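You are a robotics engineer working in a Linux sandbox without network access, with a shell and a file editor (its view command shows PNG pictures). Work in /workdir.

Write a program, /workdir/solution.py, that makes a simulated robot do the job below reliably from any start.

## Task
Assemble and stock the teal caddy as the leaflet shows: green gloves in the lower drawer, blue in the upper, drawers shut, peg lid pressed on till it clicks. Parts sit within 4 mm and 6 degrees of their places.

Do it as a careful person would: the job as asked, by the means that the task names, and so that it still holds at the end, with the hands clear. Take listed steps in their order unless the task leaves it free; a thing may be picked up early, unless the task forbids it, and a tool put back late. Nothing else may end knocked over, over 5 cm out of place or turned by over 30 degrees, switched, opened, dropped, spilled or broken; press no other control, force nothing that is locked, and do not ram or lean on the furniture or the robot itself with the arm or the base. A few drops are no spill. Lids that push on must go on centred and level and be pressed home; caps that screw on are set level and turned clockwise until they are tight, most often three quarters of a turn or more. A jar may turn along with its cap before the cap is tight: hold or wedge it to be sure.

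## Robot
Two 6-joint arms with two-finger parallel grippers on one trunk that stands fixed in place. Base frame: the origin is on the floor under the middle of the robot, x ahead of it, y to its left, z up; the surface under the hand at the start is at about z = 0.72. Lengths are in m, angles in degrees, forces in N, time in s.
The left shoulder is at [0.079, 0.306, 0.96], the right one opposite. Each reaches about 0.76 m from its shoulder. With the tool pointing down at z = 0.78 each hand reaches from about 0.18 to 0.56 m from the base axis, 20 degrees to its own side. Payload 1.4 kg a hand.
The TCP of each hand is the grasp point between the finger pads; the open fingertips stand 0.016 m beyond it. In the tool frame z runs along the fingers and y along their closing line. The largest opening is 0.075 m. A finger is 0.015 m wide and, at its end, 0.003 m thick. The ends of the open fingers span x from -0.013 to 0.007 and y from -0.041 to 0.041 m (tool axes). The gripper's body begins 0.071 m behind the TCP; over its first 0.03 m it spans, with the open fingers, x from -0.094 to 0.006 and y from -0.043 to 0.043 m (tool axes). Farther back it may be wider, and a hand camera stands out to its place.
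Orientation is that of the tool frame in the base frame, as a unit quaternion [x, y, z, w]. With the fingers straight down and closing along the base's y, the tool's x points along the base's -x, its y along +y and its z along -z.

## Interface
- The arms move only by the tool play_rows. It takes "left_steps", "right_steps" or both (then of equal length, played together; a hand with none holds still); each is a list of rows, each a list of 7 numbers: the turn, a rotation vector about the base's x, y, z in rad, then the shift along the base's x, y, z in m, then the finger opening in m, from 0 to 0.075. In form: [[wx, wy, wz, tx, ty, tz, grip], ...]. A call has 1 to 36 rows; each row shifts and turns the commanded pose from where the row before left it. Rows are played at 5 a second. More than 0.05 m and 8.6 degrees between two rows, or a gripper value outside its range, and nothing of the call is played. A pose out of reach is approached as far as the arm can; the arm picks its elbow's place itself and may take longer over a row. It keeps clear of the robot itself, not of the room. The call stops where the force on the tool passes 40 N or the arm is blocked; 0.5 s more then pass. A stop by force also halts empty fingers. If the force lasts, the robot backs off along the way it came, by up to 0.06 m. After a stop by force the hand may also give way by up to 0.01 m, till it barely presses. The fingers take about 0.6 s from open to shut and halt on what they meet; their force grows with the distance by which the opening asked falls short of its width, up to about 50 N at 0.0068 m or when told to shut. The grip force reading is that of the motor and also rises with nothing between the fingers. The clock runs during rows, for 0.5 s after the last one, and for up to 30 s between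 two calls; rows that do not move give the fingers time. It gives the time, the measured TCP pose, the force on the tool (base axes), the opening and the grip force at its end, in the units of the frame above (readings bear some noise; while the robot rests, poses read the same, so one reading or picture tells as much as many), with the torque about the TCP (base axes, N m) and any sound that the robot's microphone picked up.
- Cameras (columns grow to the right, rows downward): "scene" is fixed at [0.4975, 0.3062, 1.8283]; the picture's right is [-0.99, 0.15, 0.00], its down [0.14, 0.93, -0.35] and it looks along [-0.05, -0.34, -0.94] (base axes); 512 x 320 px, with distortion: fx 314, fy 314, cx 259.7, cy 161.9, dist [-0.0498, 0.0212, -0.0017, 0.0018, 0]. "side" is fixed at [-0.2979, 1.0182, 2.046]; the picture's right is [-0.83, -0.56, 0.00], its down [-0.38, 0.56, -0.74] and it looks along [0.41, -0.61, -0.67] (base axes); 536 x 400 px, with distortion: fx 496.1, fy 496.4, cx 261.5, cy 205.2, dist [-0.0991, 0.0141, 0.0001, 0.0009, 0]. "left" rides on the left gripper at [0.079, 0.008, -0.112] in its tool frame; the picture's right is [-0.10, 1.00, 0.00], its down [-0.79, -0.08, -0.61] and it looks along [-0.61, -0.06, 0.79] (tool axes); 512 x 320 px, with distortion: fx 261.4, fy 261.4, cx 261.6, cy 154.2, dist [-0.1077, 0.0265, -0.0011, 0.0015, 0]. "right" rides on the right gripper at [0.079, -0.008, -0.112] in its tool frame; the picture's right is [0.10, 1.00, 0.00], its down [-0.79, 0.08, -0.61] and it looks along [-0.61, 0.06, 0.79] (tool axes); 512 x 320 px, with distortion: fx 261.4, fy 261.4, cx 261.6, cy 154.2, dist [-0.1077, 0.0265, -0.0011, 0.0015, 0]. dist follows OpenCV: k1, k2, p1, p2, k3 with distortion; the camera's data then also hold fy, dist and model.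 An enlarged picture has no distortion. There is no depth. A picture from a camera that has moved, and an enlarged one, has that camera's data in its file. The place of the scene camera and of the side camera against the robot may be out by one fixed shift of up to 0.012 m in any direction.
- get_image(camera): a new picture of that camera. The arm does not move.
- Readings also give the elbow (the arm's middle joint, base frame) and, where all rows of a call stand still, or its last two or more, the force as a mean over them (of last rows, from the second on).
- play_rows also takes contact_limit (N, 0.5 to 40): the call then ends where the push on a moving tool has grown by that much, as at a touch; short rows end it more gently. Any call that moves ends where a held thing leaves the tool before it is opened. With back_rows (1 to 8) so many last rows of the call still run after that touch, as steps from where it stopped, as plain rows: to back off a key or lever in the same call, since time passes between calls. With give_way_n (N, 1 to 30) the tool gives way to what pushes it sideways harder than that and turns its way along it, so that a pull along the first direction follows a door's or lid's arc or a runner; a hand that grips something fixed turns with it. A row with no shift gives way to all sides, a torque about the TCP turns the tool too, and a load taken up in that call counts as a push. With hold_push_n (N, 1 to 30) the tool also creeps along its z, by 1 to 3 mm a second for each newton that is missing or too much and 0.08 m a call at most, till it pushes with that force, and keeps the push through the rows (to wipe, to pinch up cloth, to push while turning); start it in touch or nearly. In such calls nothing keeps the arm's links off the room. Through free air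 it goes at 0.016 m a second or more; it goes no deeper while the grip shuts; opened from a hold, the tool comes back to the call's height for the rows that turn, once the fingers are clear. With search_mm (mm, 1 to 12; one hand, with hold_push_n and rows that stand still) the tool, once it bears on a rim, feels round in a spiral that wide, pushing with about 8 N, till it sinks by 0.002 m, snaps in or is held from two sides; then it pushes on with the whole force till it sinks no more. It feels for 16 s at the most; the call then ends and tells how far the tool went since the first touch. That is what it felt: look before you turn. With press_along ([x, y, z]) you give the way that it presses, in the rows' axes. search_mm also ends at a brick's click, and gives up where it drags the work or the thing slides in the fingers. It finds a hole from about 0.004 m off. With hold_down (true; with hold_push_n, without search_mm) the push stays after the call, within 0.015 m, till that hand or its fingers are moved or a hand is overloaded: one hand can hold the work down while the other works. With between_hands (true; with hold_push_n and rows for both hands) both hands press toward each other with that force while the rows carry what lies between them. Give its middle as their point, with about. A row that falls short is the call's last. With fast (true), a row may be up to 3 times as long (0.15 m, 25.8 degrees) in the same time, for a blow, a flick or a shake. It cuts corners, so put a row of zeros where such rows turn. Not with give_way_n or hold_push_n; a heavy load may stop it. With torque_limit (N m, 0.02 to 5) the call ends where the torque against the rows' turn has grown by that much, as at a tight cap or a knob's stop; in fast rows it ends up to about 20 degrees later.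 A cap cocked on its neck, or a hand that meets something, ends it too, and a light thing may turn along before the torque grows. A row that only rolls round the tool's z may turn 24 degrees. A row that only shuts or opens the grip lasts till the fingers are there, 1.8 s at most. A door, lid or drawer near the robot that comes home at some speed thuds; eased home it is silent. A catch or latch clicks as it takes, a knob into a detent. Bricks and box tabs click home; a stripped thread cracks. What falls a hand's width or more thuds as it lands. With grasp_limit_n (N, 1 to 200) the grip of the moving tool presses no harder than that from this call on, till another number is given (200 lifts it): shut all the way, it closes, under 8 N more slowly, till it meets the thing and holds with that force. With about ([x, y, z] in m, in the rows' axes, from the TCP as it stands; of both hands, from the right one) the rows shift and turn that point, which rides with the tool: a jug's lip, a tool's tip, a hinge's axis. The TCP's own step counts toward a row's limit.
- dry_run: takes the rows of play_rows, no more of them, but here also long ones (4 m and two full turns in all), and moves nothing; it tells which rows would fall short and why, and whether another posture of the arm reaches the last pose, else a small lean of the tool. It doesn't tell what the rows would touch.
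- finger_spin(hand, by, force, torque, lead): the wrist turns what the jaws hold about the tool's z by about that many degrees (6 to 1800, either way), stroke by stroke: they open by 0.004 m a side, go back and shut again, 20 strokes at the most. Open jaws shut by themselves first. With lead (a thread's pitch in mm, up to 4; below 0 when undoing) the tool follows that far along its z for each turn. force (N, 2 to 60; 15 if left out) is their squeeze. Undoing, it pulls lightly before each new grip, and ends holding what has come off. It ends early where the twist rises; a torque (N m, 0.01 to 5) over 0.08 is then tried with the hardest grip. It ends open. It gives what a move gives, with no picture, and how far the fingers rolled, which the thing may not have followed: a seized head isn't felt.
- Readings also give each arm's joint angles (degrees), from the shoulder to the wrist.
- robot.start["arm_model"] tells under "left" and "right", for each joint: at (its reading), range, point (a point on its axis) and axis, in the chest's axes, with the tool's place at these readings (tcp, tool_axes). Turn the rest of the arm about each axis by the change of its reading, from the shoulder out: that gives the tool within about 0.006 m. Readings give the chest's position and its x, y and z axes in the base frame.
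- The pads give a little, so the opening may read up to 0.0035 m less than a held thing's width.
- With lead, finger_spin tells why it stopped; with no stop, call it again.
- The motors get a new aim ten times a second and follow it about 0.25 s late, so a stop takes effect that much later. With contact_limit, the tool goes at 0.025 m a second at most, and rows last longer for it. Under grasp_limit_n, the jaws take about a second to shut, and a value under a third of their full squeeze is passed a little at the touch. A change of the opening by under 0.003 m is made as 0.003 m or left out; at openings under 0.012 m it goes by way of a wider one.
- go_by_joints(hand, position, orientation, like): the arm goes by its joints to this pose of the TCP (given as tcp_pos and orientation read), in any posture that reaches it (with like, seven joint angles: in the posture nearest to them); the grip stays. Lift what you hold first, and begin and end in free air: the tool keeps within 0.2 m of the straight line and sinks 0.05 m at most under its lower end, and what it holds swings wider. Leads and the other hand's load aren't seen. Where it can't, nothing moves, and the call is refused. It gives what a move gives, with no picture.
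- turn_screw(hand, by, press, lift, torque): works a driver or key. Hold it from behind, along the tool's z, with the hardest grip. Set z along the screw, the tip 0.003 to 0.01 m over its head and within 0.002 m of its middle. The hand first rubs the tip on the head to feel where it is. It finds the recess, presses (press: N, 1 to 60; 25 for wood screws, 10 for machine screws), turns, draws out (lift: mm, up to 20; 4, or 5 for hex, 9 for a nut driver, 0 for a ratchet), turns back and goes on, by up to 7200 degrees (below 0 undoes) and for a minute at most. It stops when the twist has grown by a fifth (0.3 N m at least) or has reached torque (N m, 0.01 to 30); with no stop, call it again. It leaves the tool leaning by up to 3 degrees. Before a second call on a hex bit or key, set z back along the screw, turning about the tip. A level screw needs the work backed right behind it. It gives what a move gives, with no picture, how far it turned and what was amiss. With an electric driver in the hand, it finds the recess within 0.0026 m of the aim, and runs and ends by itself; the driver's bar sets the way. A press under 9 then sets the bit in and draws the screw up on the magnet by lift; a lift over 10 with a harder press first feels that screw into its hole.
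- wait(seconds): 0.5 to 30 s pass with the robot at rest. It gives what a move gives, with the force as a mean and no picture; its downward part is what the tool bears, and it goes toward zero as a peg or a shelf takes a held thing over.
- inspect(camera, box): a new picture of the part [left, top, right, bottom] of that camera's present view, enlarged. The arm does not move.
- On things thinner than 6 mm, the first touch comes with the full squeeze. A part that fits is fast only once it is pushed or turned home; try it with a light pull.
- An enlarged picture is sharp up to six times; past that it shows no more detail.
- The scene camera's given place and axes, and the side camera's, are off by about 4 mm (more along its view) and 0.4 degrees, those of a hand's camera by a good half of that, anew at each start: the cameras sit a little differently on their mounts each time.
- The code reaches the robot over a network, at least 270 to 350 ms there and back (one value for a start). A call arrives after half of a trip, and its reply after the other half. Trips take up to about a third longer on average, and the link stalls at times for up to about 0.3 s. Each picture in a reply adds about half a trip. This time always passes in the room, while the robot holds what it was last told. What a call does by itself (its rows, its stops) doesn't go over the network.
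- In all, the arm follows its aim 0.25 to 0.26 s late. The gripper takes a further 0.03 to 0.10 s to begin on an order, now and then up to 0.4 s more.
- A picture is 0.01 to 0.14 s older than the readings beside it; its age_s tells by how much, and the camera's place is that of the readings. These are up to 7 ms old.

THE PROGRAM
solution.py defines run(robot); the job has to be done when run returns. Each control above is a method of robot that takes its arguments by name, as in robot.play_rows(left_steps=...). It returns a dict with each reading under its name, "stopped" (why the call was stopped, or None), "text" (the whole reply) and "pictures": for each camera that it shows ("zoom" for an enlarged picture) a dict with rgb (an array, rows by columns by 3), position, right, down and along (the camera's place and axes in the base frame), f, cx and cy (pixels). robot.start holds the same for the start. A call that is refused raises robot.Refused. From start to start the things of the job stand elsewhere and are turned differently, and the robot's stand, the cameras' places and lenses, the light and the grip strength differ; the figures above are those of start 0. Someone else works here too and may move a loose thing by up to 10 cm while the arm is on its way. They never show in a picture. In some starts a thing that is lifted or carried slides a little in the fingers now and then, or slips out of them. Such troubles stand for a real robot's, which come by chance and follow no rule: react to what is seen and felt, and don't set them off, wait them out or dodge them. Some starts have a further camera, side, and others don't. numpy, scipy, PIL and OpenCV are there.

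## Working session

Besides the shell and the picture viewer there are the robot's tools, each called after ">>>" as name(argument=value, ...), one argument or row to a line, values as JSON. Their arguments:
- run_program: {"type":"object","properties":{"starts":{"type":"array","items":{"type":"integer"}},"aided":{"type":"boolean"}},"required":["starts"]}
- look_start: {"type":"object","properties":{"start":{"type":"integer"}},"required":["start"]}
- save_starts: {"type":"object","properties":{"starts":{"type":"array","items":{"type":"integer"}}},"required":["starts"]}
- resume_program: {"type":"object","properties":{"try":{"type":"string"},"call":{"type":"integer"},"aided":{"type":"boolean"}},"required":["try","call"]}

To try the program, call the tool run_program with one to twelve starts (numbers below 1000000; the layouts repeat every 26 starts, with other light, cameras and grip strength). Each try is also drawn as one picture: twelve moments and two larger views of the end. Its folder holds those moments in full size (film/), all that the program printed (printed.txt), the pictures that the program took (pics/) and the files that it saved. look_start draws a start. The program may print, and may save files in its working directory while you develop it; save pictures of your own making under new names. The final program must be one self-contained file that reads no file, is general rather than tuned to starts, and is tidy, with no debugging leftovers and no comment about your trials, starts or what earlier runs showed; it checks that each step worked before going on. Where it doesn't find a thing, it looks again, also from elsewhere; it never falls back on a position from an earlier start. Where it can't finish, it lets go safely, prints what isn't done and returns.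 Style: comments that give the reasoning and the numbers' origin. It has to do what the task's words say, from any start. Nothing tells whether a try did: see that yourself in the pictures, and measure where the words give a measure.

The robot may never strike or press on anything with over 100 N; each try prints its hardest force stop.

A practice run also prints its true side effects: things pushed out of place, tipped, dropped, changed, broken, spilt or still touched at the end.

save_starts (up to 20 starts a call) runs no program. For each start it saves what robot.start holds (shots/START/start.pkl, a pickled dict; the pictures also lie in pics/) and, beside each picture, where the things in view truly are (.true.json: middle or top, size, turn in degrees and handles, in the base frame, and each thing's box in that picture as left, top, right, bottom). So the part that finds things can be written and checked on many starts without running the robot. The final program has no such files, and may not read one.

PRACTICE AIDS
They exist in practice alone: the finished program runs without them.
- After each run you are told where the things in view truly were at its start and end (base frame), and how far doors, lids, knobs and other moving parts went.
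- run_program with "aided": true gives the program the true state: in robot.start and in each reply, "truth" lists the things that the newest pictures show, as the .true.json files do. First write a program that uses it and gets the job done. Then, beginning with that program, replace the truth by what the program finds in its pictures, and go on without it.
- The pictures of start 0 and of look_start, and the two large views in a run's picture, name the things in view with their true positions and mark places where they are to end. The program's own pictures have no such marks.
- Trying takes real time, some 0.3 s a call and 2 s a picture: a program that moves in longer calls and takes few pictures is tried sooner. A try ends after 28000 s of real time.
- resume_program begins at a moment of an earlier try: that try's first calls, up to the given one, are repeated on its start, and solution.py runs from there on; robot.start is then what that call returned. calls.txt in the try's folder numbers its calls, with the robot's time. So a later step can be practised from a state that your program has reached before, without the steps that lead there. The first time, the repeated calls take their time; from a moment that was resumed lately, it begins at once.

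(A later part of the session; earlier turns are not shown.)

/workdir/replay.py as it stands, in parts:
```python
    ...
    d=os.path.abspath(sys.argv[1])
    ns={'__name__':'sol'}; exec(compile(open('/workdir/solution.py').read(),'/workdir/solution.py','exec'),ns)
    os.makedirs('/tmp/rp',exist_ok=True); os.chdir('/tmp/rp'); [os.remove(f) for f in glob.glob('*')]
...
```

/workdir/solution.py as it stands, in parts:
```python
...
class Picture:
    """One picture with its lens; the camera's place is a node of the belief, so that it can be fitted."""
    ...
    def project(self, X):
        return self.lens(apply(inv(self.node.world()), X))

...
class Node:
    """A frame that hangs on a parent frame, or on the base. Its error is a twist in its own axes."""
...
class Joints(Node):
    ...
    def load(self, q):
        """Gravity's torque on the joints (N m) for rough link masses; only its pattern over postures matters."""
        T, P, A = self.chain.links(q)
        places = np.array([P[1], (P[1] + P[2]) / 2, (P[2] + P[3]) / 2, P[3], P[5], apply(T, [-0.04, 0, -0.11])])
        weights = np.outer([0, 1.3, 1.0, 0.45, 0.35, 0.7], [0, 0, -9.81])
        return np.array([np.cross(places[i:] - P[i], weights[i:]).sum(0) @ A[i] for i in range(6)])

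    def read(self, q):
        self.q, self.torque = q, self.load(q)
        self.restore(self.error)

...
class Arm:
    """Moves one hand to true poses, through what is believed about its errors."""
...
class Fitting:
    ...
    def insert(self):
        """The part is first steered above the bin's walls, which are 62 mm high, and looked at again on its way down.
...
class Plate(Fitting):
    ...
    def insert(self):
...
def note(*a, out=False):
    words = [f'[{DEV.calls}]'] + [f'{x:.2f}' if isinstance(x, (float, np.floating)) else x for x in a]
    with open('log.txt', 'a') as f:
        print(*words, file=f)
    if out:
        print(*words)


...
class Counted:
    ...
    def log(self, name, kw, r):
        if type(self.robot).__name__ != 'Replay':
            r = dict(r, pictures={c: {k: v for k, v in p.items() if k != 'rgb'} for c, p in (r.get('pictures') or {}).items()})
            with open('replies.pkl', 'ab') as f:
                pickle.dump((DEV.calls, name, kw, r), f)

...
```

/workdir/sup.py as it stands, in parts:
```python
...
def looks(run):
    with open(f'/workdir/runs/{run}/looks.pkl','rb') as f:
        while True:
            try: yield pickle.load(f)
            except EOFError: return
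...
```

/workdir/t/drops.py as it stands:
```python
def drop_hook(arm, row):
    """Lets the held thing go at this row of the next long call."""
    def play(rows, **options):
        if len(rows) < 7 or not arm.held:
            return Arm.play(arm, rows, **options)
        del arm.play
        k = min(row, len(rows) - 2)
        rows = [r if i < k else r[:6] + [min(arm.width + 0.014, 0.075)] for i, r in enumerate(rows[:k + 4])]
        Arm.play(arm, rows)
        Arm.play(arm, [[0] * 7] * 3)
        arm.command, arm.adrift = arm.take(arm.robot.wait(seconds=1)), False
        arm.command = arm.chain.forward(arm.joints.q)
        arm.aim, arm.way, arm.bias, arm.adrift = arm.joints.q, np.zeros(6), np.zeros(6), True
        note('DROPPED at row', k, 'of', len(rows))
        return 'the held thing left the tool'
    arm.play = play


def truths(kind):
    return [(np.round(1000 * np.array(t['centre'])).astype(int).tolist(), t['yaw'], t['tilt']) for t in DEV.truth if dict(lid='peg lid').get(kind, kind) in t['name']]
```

>>> run_program(
  starts=[220,221,222,223,224,225,226,227,228,229,230,231],
  aided=true,
)

```text
start 220: the program ran to its end; ended at 191 s after 76 calls; force stops 0; side effects: none; picture: runs/035_start220/film.png
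truly, at the start (base frame, m): long divider middle [0.57, -0.21, 0.753], turned 0.0 degrees; short divider middle [0.405, -0.07, 0.747], turned -90.0 degrees; short divider middle [0.405, -0.112, 0.747], turned -90.0 degrees; short divider middle [0.405, -0.154, 0.747], turned -90.0 degrees; white drawer middle [0.565, 0.32, 0.746], turned -90.0 degrees; white drawer middle [0.565, 0.193, 0.746], turned -90.0 degrees; green glove bundle middle [0.38, 0.325, 0.734], turned -90.0 degrees; blue glove bundle middle [0.38, 0.23, 0.734], turned -90.0 degrees; plaster tape roll middle [0.355, 0.15, 0.736], turned -90.0 degrees; pink lotion bottle middle [0.43, -0.335, 0.78], turned -90.0 degrees; red dressing carton middle [0.43, -0.255, 0.764], turned -90.0 degrees; brown antiseptic bottle middle [0.345, -0.205, 0.763], turned -90.0 degrees; yellow cotton bud tub middle [0.345, -0.27, 0.764], turned -90.0 degrees; purple gauze roll middle [0.345, -0.34, 0.761], turned -90.0 degrees; peg lid middle [0.575, -0.31, 0.746], turned -90.0 degrees; grey parts tray middle [0.48, -0.005, 0.729], turned -90.0 degrees
truly, at the end (base frame, m): long divider middle [0.552, -0.148, 0.782], turned 47.0 degrees; short divider middle [0.405, -0.07, 0.747], turned -90.0 degrees; short divider middle [0.405, -0.112, 0.747], turned -90.0 degrees; short divider middle [0.405, -0.154, 0.747], turned -90.0 degrees; white drawer middle [0.565, 0.32, 0.746], turned -90.0 degrees; white drawer middle [0.565, 0.193, 0.746], turned -90.0 degrees; green glove bundle middle [0.38, 0.325, 0.734], turned -90.0 degrees; blue glove bundle middle [0.38, 0.23, 0.734], turned -90.0 degrees; plaster tape roll middle [0.355, 0.149, 0.736], turned -90.0 degrees; pink lotion bottle middle [0.43, -0.335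, 0.78], turned -90.0 degrees; red dressing carton middle [0.43, -0.255, 0.764], turned -90.0 degrees; brown antiseptic bottle middle [0.345, -0.205, 0.763], turned -90.0 degrees; yellow cotton bud tub middle [0.345, -0.27, 0.764], turned -90.0 degrees; purple gauze roll middle [0.372, -0.313, 0.761], turned -90.0 degrees; peg lid middle [0.575, -0.31, 0.746], turned -90.0 degrees
[38] fell purple from [ 340.92 -338.06  724.12] hand [ 395.03 -280.34  829.48] to [([372, -313, 761], -90.0, 0)]
[55] fell long from [ 564.92 -206.81  723.88] hand [ 576.63 -128.09  802.83] to [([552, -148, 782], 47.0, 76)]
[73] fell tape from [349.2  150.4  724.21] hand [389.59 118.26 773.24] to [([355, 149, 736], -90.0, 0)]

start 221: the program ran to its end; ended at 238 s after 94 calls; force stops 0; side effects: none; picture: runs/035_start221/film.png
truly, at the start (base frame, m): long divider middle [0.62, -0.36, 0.753], turned 0.0 degrees; short divider middle [0.455, -0.22, 0.747], turned -90.0 degrees; short divider middle [0.455, -0.262, 0.747], turned -90.0 degrees; short divider middle [0.455, -0.304, 0.747], turned -90.0 degrees; white drawer middle [0.615, 0.17, 0.746], turned -90.0 degrees; white drawer middle [0.615, 0.043, 0.746], turned -90.0 degrees; green glove bundle middle [0.43, 0.175, 0.734], turned -90.0 degrees; blue glove bundle middle [0.43, 0.08, 0.734], turned -90.0 degrees; plaster tape roll middle [0.405, 0.0, 0.736], turned -90.0 degrees; pink lotion bottle middle [0.48, -0.485, 0.78], turned -90.0 degrees; red dressing carton middle [0.48, -0.405, 0.764], turned -90.0 degrees; brown antiseptic bottle middle [0.395, -0.355, 0.763], turned -90.0 degrees; yellow cotton bud tub middle [0.395, -0.42, 0.764], turned -90.0 degrees; purple gauze roll middle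 [0.395, -0.49, 0.761], turned -90.0 degrees; peg lid middle [0.625, -0.46, 0.746], turned -90.0 degrees; packet of large gloves middle [0.661, 0.342, 0.723], its own corners [[0.548, 0.249, 0.721], [0.663, 0.255, 0.72], [0.663, 0.43, 0.72], [0.549, 0.434, 0.726]], 75% lying open
truly, at the end (base frame, m): long divider middle [0.62, -0.36, 0.753], turned 0.0 degrees; short divider middle [0.455, -0.22, 0.747], turned -90.0 degrees; short divider middle [0.487, -0.235, 0.758], turned -92.0 degrees; short divider middle [0.455, -0.304, 0.747], turned -90.0 degrees; white drawer middle [0.615, 0.17, 0.746], turned -90.0 degrees; white drawer middle [0.575, 0.029, 0.746], turned -90.0 degrees; green glove bundle middle [0.43, 0.175, 0.734], turned -90.0 degrees; blue glove bundle middle [0.43, 0.08, 0.734], turned -90.0 degrees; plaster tape roll middle [0.405, 0.0, 0.736], turned -90.0 degrees; pink lotion bottle middle [0.48, -0.485, 0.78], turned -90.0 degrees; red dressing carton middle [0.514, -0.361, 0.752], turned 93.0 degrees; brown antiseptic bottle middle [0.395, -0.355, 0.763], turned -90.0 degrees; yellow cotton bud tub middle [0.395, -0.42, 0.764], turned -90.0 degrees; purple gauze roll middle [0.395, -0.49, 0.761], turned -90.0 degrees; peg lid middle [0.625, -0.46, 0.746], turned -90.0 degrees
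[53] fell red from [ 469.25 -403.48  723.7 ] hand [ 592.95 -250.73  812.84] to [([514, -361, 752], 106.0, 90)]
[71] fell short from [ 444.93 -262.18  724.01] hand [ 531.67 -227.22  782.23] to [([455, -220, 747], -90.0, 0), ([487, -235, 758], -92.0, 90), ([455, -304, 747], -90.0, 0)]
[91] fell drawer from [614.81  43.52 724.26] hand [529.95   7.53 851.27] to [([615, 170, 746], -90.0, 0), ([575, 29, 746], -90.0, 0)]

start 222: the program ran to its end; ended at 216 s after 83 calls; force stops 0; side effects: none; picture: runs/035_start222/film.png
truly, at the start (base frame, m): long divider middle [0.57, -0.21, 0.753], turned 0.0 degrees; short divider middle [0.405, -0.07, 0.747], turned -90.0 degrees; short divider middle [0.405, -0.112, 0.747], turned -90.0 degrees; short divider middle [0.405, -0.154, 0.747], turned -90.0 degrees; white drawer middle [0.565, 0.32, 0.746], turned -90.0 degrees; white drawer middle [0.565, 0.193, 0.746], turned -90.0 degrees; green glove bundle middle [0.38, 0.325, 0.734], turned -90.0 degrees; blue glove bundle middle [0.38, 0.23, 0.734], turned -90.0 degrees; plaster tape roll middle [0.355, 0.15, 0.736], turned -90.0 degrees; pink lotion bottle middle [0.43, -0.335, 0.78], turned -90.0 degrees; red dressing carton middle [0.43, -0.255, 0.764], turned -90.0 degrees; brown antiseptic bottle middle [0.345, -0.205, 0.763], turned -90.0 degrees; yellow cotton bud tub middle [0.345, -0.27, 0.764], turned -90.0 degrees; purple gauze roll middle [0.345, -0.34, 0.761], turned -90.0 degrees; peg lid middle [0.575, -0.31, 0.746], turned -90.0 degrees; grey parts tray middle [0.48, -0.005, 0.729], turned -90.0 degrees
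truly, at the end (base frame, m): long divider middle [0.57, -0.21, 0.753], turned 0.0 degrees; short divider middle [0.385, -0.085, 0.747], turned -88.0 degrees; short divider middle [0.405, -0.112, 0.747], turned -90.0 degrees; short divider middle [0.405, -0.154, 0.747], turned -90.0 degrees; white drawer middle [0.565, 0.32, 0.746], turned -90.0 degrees; white drawer middle [0.513, 0.153, 0.776], turned -84.0 degrees; green glove bundle middle [0.38, 0.325, 0.734], turned -90.0 degrees; blue glove bundle middle [0.38, 0.23, 0.734], turned -90.0 degrees; plaster tape roll middle [0.355, 0.15, 0.736], turned -90.0 degrees; pink lotion bottle middle [0.43, -0.335, 0.78], turned -90.0 degrees; red dressing carton middle [0.429, -0.254, 0.764], turned -89.0 degrees; brown antiseptic bottle middle [0.345, -0.205, 0.763], turned -90.0 degrees; yellow cotton bud tub middle [0.345, -0.27, 0.764], turned -90.0 degrees; purple gauze roll middle [0.345, -0.34, 0.761], turned -90.0 degrees; peg lid middle [0.575, -0.31, 0.746], turned -90.0 degrees
[41] fell red from [ 424.19 -255.93  723.9 ] hand [ 421.28 -213.68  777.07] to [([429, -254, 764], -89.0, 0)]
[60] fell short from [400.85 -68.93 724.07] hand [514.11 -94.02 780.42] to [([385, -85, 747], -88.0, 180), ([405, -112, 747], -90.0, 0), ([405, -154, 747], -90.0, 0)]
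[80] fell drawer from [570.52 192.23 724.02] hand [419.65  71.07 854.93] to [([565, 320, 746], -90.0, 0), ([513, 153, 776], -84.0, 69)]

start 223: the program ran to its end; ended at 270 s after 120 calls; force stops 0; side effects: none; picture: runs/035_start223/film.png
truly, at the start (base frame, m): long divider middle [0.62, -0.26, 0.753], turned 0.0 degrees; short divider middle [0.455, -0.12, 0.747], turned -90.0 degrees; short divider middle [0.455, -0.162, 0.747], turned -90.0 degrees; short divider middle [0.455, -0.204, 0.747], turned -90.0 degrees; white drawer middle [0.615, 0.27, 0.746], turned -90.0 degrees; white drawer middle [0.615, 0.143, 0.746], turned -90.0 degrees; green glove bundle middle [0.43, 0.275, 0.734], turned -90.0 degrees; blue glove bundle middle [0.43, 0.18, 0.734], turned -90.0 degrees; plaster tape roll middle [0.405, 0.1, 0.736], turned -90.0 degrees; pink lotion bottle middle [0.48, -0.385, 0.78], turned -90.0 degrees; red dressing carton middle [0.48, -0.305, 0.764], turned -90.0 degrees; brown antiseptic bottle middle [0.395, -0.255, 0.763], turned -90.0 degrees; yellow cotton bud tub middle [0.395, -0.32, 0.764], turned -90.0 degrees; purple gauze roll middle [0.395, -0.39, 0.761], turned -90.0 degrees; peg lid middle [0.625, -0.36, 0.746], turned -90.0 degrees; grey parts tray middle [0.53, -0.055, 0.729], turned -90.0 degrees
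truly, at the end (base frame, m): long divider middle [0.617, -0.246, 0.765], turned -3.0 degrees; short divider middle [0.455, -0.12, 0.747], turned -90.0 degrees; short divider middle [0.455, -0.162, 0.747], turned -90.0 degrees; short divider middle [0.455, -0.204, 0.747], turned -90.0 degrees; white drawer middle [0.615, 0.27, 0.746], turned -90.0 degrees; white drawer middle [0.615, 0.143, 0.746], turned -90.0 degrees; green glove bundle middle [0.429, 0.274, 0.734], turned -90.0 degrees; blue glove bundle middle [0.43, 0.18, 0.734], turned -90.0 degrees; plaster tape roll middle [0.405, 0.1, 0.736], turned -90.0 degrees; pink lotion bottle middle [0.501, -0.37, 0.78], turned -92.0 degrees; red dressing carton middle [0.48, -0.305, 0.764], turned -90.0 degrees; brown antiseptic bottle middle [0.395, -0.255, 0.763], turned -90.0 degrees; yellow cotton bud tub middle [0.395, -0.32, 0.764], turned -90.0 degrees; purple gauze roll middle [0.395, -0.39, 0.761], turned -90.0 degrees; peg lid middle [0.625, -0.36, 0.746], turned -90.0 degrees
[70] fell pink from [ 476.16 -383.63  723.88] hand [ 531.96 -340.65  787.21] to [([501, -370, 780], -92.0, 0)]
[93] fell long from [ 618.53 -261.03  723.78] hand [ 611.15 -224.62  812.96] to [([617, -246, 765], -1.0, 21)]
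[117] fell green from [429.7  275.38 723.9 ] hand [487.04 239.94 788.08] to [([429, 274, 734], -90.0, 0)]

start 224: the program ran to its end; ended at 242 s after 104 calls; force stops 0; side effects: none; picture: runs/035_start224/film.png
truly, at the start (base frame, m): long divider middle [0.62, -0.21, 0.753], turned 0.0 degrees; short divider middle [0.455, -0.07, 0.747], turned -90.0 degrees; short divider middle [0.455, -0.112, 0.747], turned -90.0 degrees; short divider middle [0.455, -0.154, 0.747], turned -90.0 degrees; white drawer middle [0.615, 0.32, 0.746], turned -90.0 degrees; white drawer middle [0.615, 0.193, 0.746], turned -90.0 degrees; green glove bundle middle [0.43, 0.325, 0.734], turned -90.0 degrees; blue glove bundle middle [0.43, 0.23, 0.734], turned -90.0 degrees; plaster tape roll middle [0.405, 0.15, 0.736], turned -90.0 degrees; pink lotion bottle middle [0.48, -0.335, 0.78], turned -90.0 degrees; red dressing carton middle [0.48, -0.255, 0.764], turned -90.0 degrees; brown antiseptic bottle middle [0.395, -0.205, 0.763], turned -90.0 degrees; yellow cotton bud tub middle [0.395, -0.27, 0.764], turned -90.0 degrees; purple gauze roll middle [0.395, -0.34, 0.761], turned -90.0 degrees; peg lid middle [0.625, -0.31, 0.746], turned -90.0 degrees; loose stack of plastic gloves middle [0.634, -0.498, 0.723], its own corners [[0.577, -0.431, 0.722], [0.574, -0.564, 0.723], [0.714, -0.554, 0.723], [0.694, -0.423, 0.722]], 100% lying open
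truly, at the end (base frame, m): long divider middle [0.62, -0.211, 0.753], turned 0.0 degrees; short divider middle [0.455, -0.07, 0.747], turned -90.0 degrees; short divider middle [0.455, -0.112, 0.747], turned -90.0 degrees; short divider middle [0.455, -0.154, 0.747], turned -90.0 degrees; white drawer middle [0.615, 0.32, 0.746], turned -90.0 degrees; white drawer middle [0.615, 0.193, 0.746], turned -90.0 degrees; green glove bundle middle [0.43, 0.325, 0.734], turned -90.0 degrees; blue glove bundle middle [0.43, 0.23, 0.734], turned -90.0 degrees; plaster tape roll middle [0.405, 0.15, 0.736], turned -90.0 degrees; pink lotion bottle middle [0.48, -0.335, 0.78], turned -90.0 degrees; red dressing carton middle [0.479, -0.266, 0.769], turned -86.0 degrees; brown antiseptic bottle middle [0.465, -0.203, 0.758], turned -99.0 degrees; yellow cotton bud tub middle [0.395, -0.27, 0.764], turned -90.0 degrees; purple gauze roll middle [0.395, -0.34, 0.761], turned -90.0 degrees; peg lid middle [0.617, -0.204, 0.806], turned -97.0 degrees
[69] fell brown from [ 404.82 -208.6   724.04] hand [ 531.18 -116.79  809.01] to [([465, -203, 758], -99.0, 53)]
[81] fell short from [ 404.82 -208.6   724.04] hand [ 466.62 -116.7   724.04] to [([455, -70, 747], -90.0, 0), ([455, -112, 747], -90.0, 0), ([455, -154, 747], -90.0, 0)]
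[101] fell lid from [ 634.85 -319.1   724.2 ] hand [ 639.02 -124.5   839.93] to [([617, -204, 806], -97.0, 8)]

start 225: the program ran to its end; ended at 181 s after 73 calls; force stops 0; side effects: none; picture: runs/035_start225/film.png
truly, at the start (base frame, m): long divider middle [0.67, -0.31, 0.753], turned 0.0 degrees; short divider middle [0.505, -0.17, 0.747], turned -90.0 degrees; short divider middle [0.505, -0.212, 0.747], turned -90.0 degrees; short divider middle [0.505, -0.254, 0.747], turned -90.0 degrees; white drawer middle [0.665, 0.22, 0.746], turned -90.0 degrees; white drawer middle [0.665, 0.093, 0.746], turned -90.0 degrees; green glove bundle middle [0.48, 0.225, 0.734], turned -90.0 degrees; blue glove bundle middle [0.48, 0.13, 0.734], turned -90.0 degrees; plaster tape roll middle [0.455, 0.05, 0.736], turned -90.0 degrees; pink lotion bottle middle [0.53, -0.435, 0.78], turned -90.0 degrees; red dressing carton middle [0.53, -0.355, 0.764], turned -90.0 degrees; brown antiseptic bottle middle [0.445, -0.305, 0.763], turned -90.0 degrees; yellow cotton bud tub middle [0.445, -0.37, 0.764], turned -90.0 degrees; purple gauze roll middle [0.445, -0.44, 0.761], turned -90.0 degrees; peg lid middle [0.675, -0.41, 0.746], turned -90.0 degrees
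truly, at the end (base frame, m): long divider middle [0.67, -0.31, 0.753], turned 0.0 degrees; short divider middle [0.494, -0.17, 0.747], turned -91.0 degrees; short divider middle [0.505, -0.212, 0.747], turned -90.0 degrees; short divider middle [0.505, -0.254, 0.747], turned -90.0 degrees; white drawer middle [0.665, 0.22, 0.746], turned -90.0 degrees; white drawer middle [0.665, 0.093, 0.746], turned -90.0 degrees; green glove bundle middle [0.48, 0.225, 0.734], turned -90.0 degrees; blue glove bundle middle [0.48, 0.13, 0.734], turned -90.0 degrees; plaster tape roll middle [0.455, 0.05, 0.736], turned -90.0 degrees; pink lotion bottle middle [0.53, -0.435, 0.78], turned -90.0 degrees; red dressing carton middle [0.53, -0.355, 0.764], turned -90.0 degrees; brown antiseptic bottle middle [0.445, -0.305, 0.763], turned -90.0 degrees; yellow cotton bud tub middle [0.445, -0.37, 0.764], turned -90.0 degrees; purple gauze roll middle [0.461, -0.431, 0.761], turned -92.0 degrees; peg lid middle [0.675, -0.41, 0.746], turned -90.0 degrees
[54] fell purple from [ 433.88 -437.49  724.21] hand [ 482.49 -399.65  831.81] to [([461, -431, 761], -92.0, 0)]
[70] fell short from [ 493.57 -169.31  724.07] hand [ 497.3  -170.38  784.43] to [([494, -170, 747], -91.0, 0), ([505, -212, 747], -90.0, 0), ([505, -254, 747], -90.0, 0)]
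[72] no plan the lower drawer

start 226: the program ran to its end; ended at 225 s after 103 calls; force stops 0; side effects: none; picture: runs/035_start226/film.png
truly, at the start (base frame, m): long divider middle [0.57, -0.26, 0.753], turned 0.0 degrees; short divider middle [0.405, -0.12, 0.747], turned -90.0 degrees; short divider middle [0.405, -0.162, 0.747], turned -90.0 degrees; short divider middle [0.405, -0.204, 0.747], turned -90.0 degrees; white drawer middle [0.565, 0.27, 0.746], turned -90.0 degrees; white drawer middle [0.565, 0.143, 0.746], turned -90.0 degrees; green glove bundle middle [0.38, 0.275, 0.734], turned -90.0 degrees; blue glove bundle middle [0.38, 0.18, 0.734], turned -90.0 degrees; plaster tape roll middle [0.355, 0.1, 0.736], turned -90.0 degrees; pink lotion bottle middle [0.43, -0.385, 0.78], turned -90.0 degrees; red dressing carton middle [0.43, -0.305, 0.764], turned -90.0 degrees; brown antiseptic bottle middle [0.345, -0.255, 0.763], turned -90.0 degrees; yellow cotton bud tub middle [0.345, -0.32, 0.764], turned -90.0 degrees; purple gauze roll middle [0.345, -0.39, 0.761], turned -90.0 degrees; peg lid middle [0.575, -0.36, 0.746], turned -90.0 degrees; grey parts tray middle [0.48, -0.055, 0.729], turned -90.0 degrees
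truly, at the end (base frame, m): long divider middle [0.57, -0.26, 0.753], turned 0.0 degrees; short divider middle [0.405, -0.12, 0.747], turned -90.0 degrees; short divider middle [0.405, -0.163, 0.747], turned -90.0 degrees; short divider middle [0.405, -0.204, 0.747], turned -90.0 degrees; white drawer middle [0.565, 0.27, 0.746], turned -90.0 degrees; white drawer middle [0.562, 0.143, 0.746], turned -90.0 degrees; green glove bundle middle [0.38, 0.275, 0.734], turned -90.0 degrees; blue glove bundle middle [0.38, 0.18, 0.734], turned -90.0 degrees; plaster tape roll middle [0.355, 0.1, 0.736], turned -90.0 degrees; pink lotion bottle middle [0.43, -0.385, 0.78], turned -90.0 degrees; red dressing carton middle [0.43, -0.305, 0.764], turned -90.0 degrees; brown antiseptic bottle middle [0.345, -0.255, 0.763], turned -90.0 degrees; yellow cotton bud tub middle [0.436, -0.253, 0.764], turned -94.0 degrees; purple gauze roll middle [0.345, -0.39, 0.761], turned -90.0 degrees; peg lid middle [0.575, -0.36, 0.746], turned -90.0 degrees
[59] fell yellow from [ 344.12 -323.56  723.92] hand [ 484.29 -227.54  803.64] to [([436, -253, 764], -94.0, 0)]
[79] fell short from [ 406.52 -165.24  724.07] hand [ 474.43 -142.08  795.24] to [([405, -120, 747], -90.0, 0), ([405, -163, 747], -90.0, 3), ([405, -204, 747], -90.0, 0)]
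[100] fell drawer from [580.94 137.34 724.08] hand [582.08 138.38 826.58] to [([565, 270, 746], -90.0, 0), ([562, 143, 746], -90.0, 0)]

start 227: the program ran to its end; ended at 232 s after 102 calls; force stops 0; side effects: none; picture: runs/035_start227/film.png
truly, at the start (base frame, m): long divider middle [0.67, -0.31, 0.753], turned 0.0 degrees; short divider middle [0.505, -0.17, 0.747], turned -90.0 degrees; short divider middle [0.505, -0.212, 0.747], turned -90.0 degrees; short divider middle [0.505, -0.254, 0.747], turned -90.0 degrees; white drawer middle [0.665, 0.22, 0.746], turned -90.0 degrees; white drawer middle [0.665, 0.093, 0.746], turned -90.0 degrees; green glove bundle middle [0.48, 0.225, 0.734], turned -90.0 degrees; blue glove bundle middle [0.48, 0.13, 0.734], turned -90.0 degrees; plaster tape roll middle [0.455, 0.05, 0.736], turned -90.0 degrees; pink lotion bottle middle [0.53, -0.435, 0.78], turned -90.0 degrees; red dressing carton middle [0.53, -0.355, 0.764], turned -90.0 degrees; brown antiseptic bottle middle [0.445, -0.305, 0.763], turned -90.0 degrees; yellow cotton bud tub middle [0.445, -0.37, 0.764], turned -90.0 degrees; purple gauze roll middle [0.445, -0.44, 0.761], turned -90.0 degrees; peg lid middle [0.675, -0.41, 0.746], turned -90.0 degrees
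truly, at the end (base frame, m): long divider middle [0.666, -0.294, 0.764], turned -3.0 degrees; short divider middle [0.505, -0.17, 0.747], turned -90.0 degrees; short divider middle [0.505, -0.212, 0.747], turned -90.0 degrees; short divider middle [0.505, -0.254, 0.747], turned -90.0 degrees; white drawer middle [0.665, 0.22, 0.746], turned -90.0 degrees; white drawer middle [0.665, 0.093, 0.746], turned -90.0 degrees; green glove bundle middle [0.48, 0.225, 0.734], turned -90.0 degrees; blue glove bundle middle [0.48, 0.13, 0.734], turned -90.0 degrees; plaster tape roll middle [0.455, 0.049, 0.736], turned -91.0 degrees; pink lotion bottle middle [0.523, -0.432, 0.78], turned -91.0 degrees; red dressing carton middle [0.53, -0.355, 0.764], turned -90.0 degrees; brown antiseptic bottle middle [0.445, -0.305, 0.763], turned -90.0 degrees; yellow cotton bud tub middle [0.445, -0.37, 0.764], turned -90.0 degrees; purple gauze roll middle [0.445, -0.44, 0.761], turned -90.0 degrees; peg lid middle [0.675, -0.41, 0.746], turned -90.0 degrees
[62] fell pink from [ 527.85 -443.27  724.16] hand [ 567.58 -414.22  824.8 ] to [([523, -432, 780], -91.0, 0)]
[80] fell long from [ 666.46 -318.76  723.89] hand [ 664.66 -284.85  804.55] to [([665, -294, 764], -2.0, 26)]
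[99] fell tape from [453.09  44.44 724.3 ] hand [499.98  39.61 779.5 ] to [([455, 49, 736], -91.0, 0)]

start 228: the program ran to its end; ended at 270 s after 110 calls; force stops 0; side effects: none; picture: runs/035_start228/film.png
truly, at the start (base frame, m): long divider middle [0.62, -0.21, 0.753], turned 0.0 degrees; short divider middle [0.455, -0.07, 0.747], turned -90.0 degrees; short divider middle [0.455, -0.112, 0.747], turned -90.0 degrees; short divider middle [0.455, -0.154, 0.747], turned -90.0 degrees; white drawer middle [0.615, 0.32, 0.746], turned -90.0 degrees; white drawer middle [0.615, 0.193, 0.746], turned -90.0 degrees; green glove bundle middle [0.43, 0.325, 0.734], turned -90.0 degrees; blue glove bundle middle [0.43, 0.23, 0.734], turned -90.0 degrees; plaster tape roll middle [0.405, 0.15, 0.736], turned -90.0 degrees; pink lotion bottle middle [0.48, -0.335, 0.78], turned -90.0 degrees; red dressing carton middle [0.48, -0.255, 0.764], turned -90.0 degrees; brown antiseptic bottle middle [0.395, -0.205, 0.763], turned -90.0 degrees; yellow cotton bud tub middle [0.395, -0.27, 0.764], turned -90.0 degrees; purple gauze roll middle [0.395, -0.34, 0.761], turned -90.0 degrees; peg lid middle [0.625, -0.31, 0.746], turned -90.0 degrees; grey parts tray middle [0.53, -0.005, 0.729], turned -90.0 degrees
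truly, at the end (base frame, m): long divider middle [0.62, -0.21, 0.753], turned 0.0 degrees; short divider middle [0.455, -0.07, 0.747], turned -90.0 degrees; short divider middle [0.611, -0.08, 0.736], turned 72.0 degrees; short divider middle [0.455, -0.154, 0.747], turned -90.0 degrees; white drawer middle [0.615, 0.32, 0.746], turned -90.0 degrees; white drawer middle [0.615, 0.193, 0.746], turned -90.0 degrees; green glove bundle middle [0.428, 0.324, 0.734], turned -90.0 degrees; blue glove bundle middle [0.43, 0.23, 0.734], turned -90.0 degrees; plaster tape roll middle [0.405, 0.15, 0.736], turned -90.0 degrees; pink lotion bottle middle [0.505, -0.32, 0.78], turned -91.0 degrees; red dressing carton middle [0.48, -0.255, 0.764], turned -90.0 degrees; brown antiseptic bottle middle [0.395, -0.205, 0.763], turned -90.0 degrees; yellow cotton bud tub middle [0.395, -0.27, 0.764], turned -90.0 degrees; purple gauze roll middle [0.395, -0.34, 0.761], turned -90.0 degrees; peg lid middle [0.625, -0.31, 0.746], turned -90.0 degrees
[66] fell pink from [ 473.92 -332.33  724.06] hand [ 538.94 -280.56  791.22] to [([505, -320, 780], -91.0, 0)]
[86] fell short from [ 448.71 -109.82  724.07] hand [ 530.54 -102.22  787.28] to [([455, -70, 747], -90.0, 0), ([611, -80, 736], 72.0, 86), ([455, -154, 747], -90.0, 0)]
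[107] fell green from [422.37 328.6  723.98] hand [484.56 296.7  789.7 ] to [([428, 324, 734], -90.0, 0)]

start 229: the program ran to its end; ended at 212 s after 89 calls; force stops 0; side effects: none; picture: runs/035_start229/film.png
truly, at the start (base frame, m): long divider middle [0.57, -0.21, 0.753], turned 0.0 degrees; short divider middle [0.405, -0.07, 0.747], turned -90.0 degrees; short divider middle [0.405, -0.112, 0.747], turned -90.0 degrees; short divider middle [0.405, -0.154, 0.747], turned -90.0 degrees; white drawer middle [0.565, 0.32, 0.746], turned -90.0 degrees; white drawer middle [0.565, 0.193, 0.746], turned -90.0 degrees; green glove bundle middle [0.38, 0.325, 0.734], turned -90.0 degrees; blue glove bundle middle [0.38, 0.23, 0.734], turned -90.0 degrees; plaster tape roll middle [0.355, 0.15, 0.736], turned -90.0 degrees; pink lotion bottle middle [0.43, -0.335, 0.78], turned -90.0 degrees; red dressing carton middle [0.43, -0.255, 0.764], turned -90.0 degrees; brown antiseptic bottle middle [0.345, -0.205, 0.763], turned -90.0 degrees; yellow cotton bud tub middle [0.345, -0.27, 0.764], turned -90.0 degrees; purple gauze roll middle [0.345, -0.34, 0.761], turned -90.0 degrees; peg lid middle [0.575, -0.31, 0.746], turned -90.0 degrees; grey parts tray middle [0.48, -0.005, 0.729], turned -90.0 degrees
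truly, at the end (base frame, m): long divider middle [0.57, -0.21, 0.753], turned 0.0 degrees; short divider middle [0.405, -0.07, 0.747], turned -90.0 degrees; short divider middle [0.405, -0.112, 0.747], turned -90.0 degrees; short divider middle [0.405, -0.154, 0.747], turned -90.0 degrees; white drawer middle [0.565, 0.32, 0.746], turned -90.0 degrees; white drawer middle [0.565, 0.193, 0.746], turned -90.0 degrees; green glove bundle middle [0.38, 0.325, 0.734], turned -90.0 degrees; blue glove bundle middle [0.38, 0.23, 0.734], turned -90.0 degrees; plaster tape roll middle [0.355, 0.15, 0.736], turned -90.0 degrees; pink lotion bottle middle [0.43, -0.335, 0.78], turned -90.0 degrees; red dressing carton middle [0.422, -0.227, 0.764], turned -91.0 degrees; brown antiseptic bottle middle [0.345, -0.205, 0.763], turned -90.0 degrees; yellow cotton bud tub middle [0.345, -0.27, 0.764], turned -90.0 degrees; purple gauze roll middle [0.345, -0.34, 0.761], turned -90.0 degrees; peg lid middle [0.533, -0.279, 0.746], turned -92.0 degrees; loose stack of plastic gloves middle [0.584, -0.498, 0.723], its own corners [[0.527, -0.431, 0.722], [0.524, -0.564, 0.723], [0.664, -0.554, 0.723], [0.644, -0.423, 0.722]], 100% lying open
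[60] fell red from [ 418.37 -257.78  723.93] hand [ 452.73 -181.94  804.98] to [([422, -227, 764], -91.0, 0)]
[74] fell long from [ 418.37 -257.78  723.93] hand [ 557.84 -213.98  723.84] to [([570, -210, 753], 0.0, 0)]
[86] fell lid from [ 418.37 -257.78  723.93] hand [ 562.59 -313.99  723.95] to [([533, -279, 746], -92.0, 0)]

start 230: the program ran to its end; ended at 298 s after 104 calls; force stops 0; side effects: none; picture: runs/035_start230/film.png
truly, at the start (base frame, m): long divider middle [0.67, -0.21, 0.753], turned 0.0 degrees; short divider middle [0.505, -0.07, 0.747], turned -90.0 degrees; short divider middle [0.505, -0.112, 0.747], turned -90.0 degrees; short divider middle [0.505, -0.154, 0.747], turned -90.0 degrees; white drawer middle [0.665, 0.32, 0.746], turned -90.0 degrees; white drawer middle [0.665, 0.193, 0.746], turned -90.0 degrees; green glove bundle middle [0.48, 0.325, 0.734], turned -90.0 degrees; blue glove bundle middle [0.48, 0.23, 0.734], turned -90.0 degrees; plaster tape roll middle [0.455, 0.15, 0.736], turned -90.0 degrees; pink lotion bottle middle [0.53, -0.335, 0.78], turned -90.0 degrees; red dressing carton middle [0.53, -0.255, 0.764], turned -90.0 degrees; brown antiseptic bottle middle [0.445, -0.205, 0.763], turned -90.0 degrees; yellow cotton bud tub middle [0.445, -0.27, 0.764], turned -90.0 degrees; purple gauze roll middle [0.445, -0.34, 0.761], turned -90.0 degrees; peg lid middle [0.675, -0.31, 0.746], turned -90.0 degrees
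truly, at the end (base frame, m): long divider middle [0.67, -0.21, 0.753], turned 0.0 degrees; short divider middle [0.671, -0.085, 0.735], turned 64.0 degrees; short divider middle [0.505, -0.112, 0.747], turned -90.0 degrees; short divider middle [0.505, -0.154, 0.747], turned -90.0 degrees; white drawer middle [0.665, 0.32, 0.746], turned -90.0 degrees; white drawer middle [0.665, 0.193, 0.746], turned -90.0 degrees; green glove bundle middle [0.48, 0.325, 0.734], turned -90.0 degrees; blue glove bundle middle [0.48, 0.23, 0.734], turned -90.0 degrees; plaster tape roll middle [0.464, 0.142, 0.736], turned -90.0 degrees; pink lotion bottle middle [0.53, -0.335, 0.78], turned -90.0 degrees; red dressing carton middle [0.523, -0.252, 0.764], turned -91.0 degrees; brown antiseptic bottle middle [0.445, -0.205, 0.763], turned -90.0 degrees; yellow cotton bud tub middle [0.445, -0.27, 0.764], turned -90.0 degrees; purple gauze roll middle [0.445, -0.34, 0.761], turned -90.0 degrees; peg lid middle [0.675, -0.31, 0.746], turned -90.0 degrees
[61] fell red from [ 521.81 -254.    723.95] hand [ 506.86 -213.58  772.84] to [([523, -252, 764], -91.0, 0)]
[82] fell short from [496.28 -69.56 724.07] hand [630.22 -98.39 795.82] to [([671, -85, 735], 64.0, 75), ([505, -112, 747], -90.0, 0), ([505, -154, 747], -90.0, 0)]
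[101] fell tape from [446.38 151.21 724.25] hand [498.42 105.94 752.43] to [([464, 142, 736], -90.0, 0)]

start 231: the program ran to its end; ended at 293 s after 106 calls; force stops 0; side effects: none; picture: runs/035_start231/film.png
truly, at the start (base frame, m): long divider middle [0.67, -0.21, 0.753], turned 0.0 degrees; short divider middle [0.505, -0.07, 0.747], turned -90.0 degrees; short divider middle [0.505, -0.112, 0.747], turned -90.0 degrees; short divider middle [0.505, -0.154, 0.747], turned -90.0 degrees; white drawer middle [0.665, 0.32, 0.746], turned -90.0 degrees; white drawer middle [0.665, 0.193, 0.746], turned -90.0 degrees; green glove bundle middle [0.48, 0.325, 0.734], turned -90.0 degrees; blue glove bundle middle [0.48, 0.23, 0.734], turned -90.0 degrees; plaster tape roll middle [0.455, 0.15, 0.736], turned -90.0 degrees; pink lotion bottle middle [0.53, -0.335, 0.78], turned -90.0 degrees; red dressing carton middle [0.53, -0.255, 0.764], turned -90.0 degrees; brown antiseptic bottle middle [0.445, -0.205, 0.763], turned -90.0 degrees; yellow cotton bud tub middle [0.445, -0.27, 0.764], turned -90.0 degrees; purple gauze roll middle [0.445, -0.34, 0.761], turned -90.0 degrees; peg lid middle [0.675, -0.31, 0.746], turned -90.0 degrees; grey parts tray middle [0.58, -0.005, 0.729], turned -90.0 degrees
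truly, at the end (base frame, m): long divider middle [0.67, -0.21, 0.753], turned 0.0 degrees; short divider middle [0.513, -0.103, 0.755], turned -90.0 degrees; short divider middle [0.505, -0.113, 0.747], turned -90.0 degrees; short divider middle [0.505, -0.154, 0.747], turned -90.0 degrees; white drawer middle [0.665, 0.32, 0.746], turned -90.0 degrees; white drawer middle [0.665, 0.193, 0.746], turned -90.0 degrees; green glove bundle middle [0.507, 0.314, 0.734], turned -89.0 degrees; blue glove bundle middle [0.48, 0.23, 0.734], turned -90.0 degrees; plaster tape roll middle [0.455, 0.15, 0.736], turned -90.0 degrees; pink lotion bottle middle [0.53, -0.335, 0.78], turned -90.0 degrees; red dressing carton middle [0.53, -0.255, 0.764], turned -90.0 degrees; brown antiseptic bottle middle [0.467, -0.196, 0.763], turned -91.0 degrees; yellow cotton bud tub middle [0.445, -0.27, 0.764], turned -90.0 degrees; purple gauze roll middle [0.445, -0.34, 0.761], turned -90.0 degrees; peg lid middle [0.675, -0.31, 0.746], turned -90.0 degrees
[61] fell brown from [ 439.76 -204.55  724.02] hand [ 515.85 -164.18  796.05] to [([467, -196, 763], -91.0, 0)]
[83] fell short from [502.08 -69.97 724.04] hand [ 586.53 -100.36  790.44] to [([513, -102, 755], -90.0, 90), ([505, -113, 747], -90.0, 4), ([505, -154, 747], -90.0, 0)]
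[103] fell green from [504.71 315.8  724.03] hand [578.46 262.56 796.5 ] to [([507, 314, 734], -89.0, 0)]
```

```bash
cd /workdir
cat > /tmp/v1.py <<'E'
import sys,re,pickle,glob; sys.path.insert(0,'/workdir')
exec(open('/workdir/solution.py').read().replace("open('log.txt', 'a')","open('/tmp/log.txt','a')"))
from replay import records
def looks(d):
    f=open(d+'/looks.pkl','rb'); out=[]
    while True:
        try: out.append(pickle.load(f))
        except EOFError: return out
cases=[(220,55,(552,-148,782)),(221,53,(514,-361,752)),(221,71,(487,-235,758)),(222,80,(513,153,776)),(223,93,(617,-246,765)),(224,69,(465,-203,758)),(224,101,(617,-204,806)),(227,80,(665,-294,764)),(228,86,(611,-80,736)),(230,82,(671,-85,735)),(231,83,(513,-102,755)),(222,60,(385,-85,747))]
tiles=[]
for s,c,X in cases:
    L=looks(f'runs/035_start{s}'); i=next(k for k,l in enumerate(L) if l['call']==c and l['name']=='survey')
    row=[]
    for l in L[i:i+2]:
        p=l['pics'][0]; rgb=cv2.imdecode(p['rgb'],1)
        pic=Picture(dict(p,rgb=rgb),Node(p['pose'])); uv=pic.project(np.array([X])/1000)[0]
        r=110 if l['name']=='survey' else 85
        t=cv2.getRectSubPix(rgb,(2*r,2*r),tuple(map(float,uv))); t=cv2.resize(t,(250,250),interpolation=cv2.INTER_CUBIC)
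        row.append(np.clip(t[:,:,::-1]*1.2,0,255).astype(np.uint8))
    im=np.ascontiguousarray(np.hstack(row)); cv2.putText(im,f'{s}/{c}',(3,14),0,0.5,(0,255,255),1); tiles.append(im)
cv2.imwrite('/tmp/v1.png',np.vstack([np.hstack(tiles[k:k+3]) for k in range(0,12,3)]))
E
python3 /tmp/v1.py
```

```text
(no output)
```

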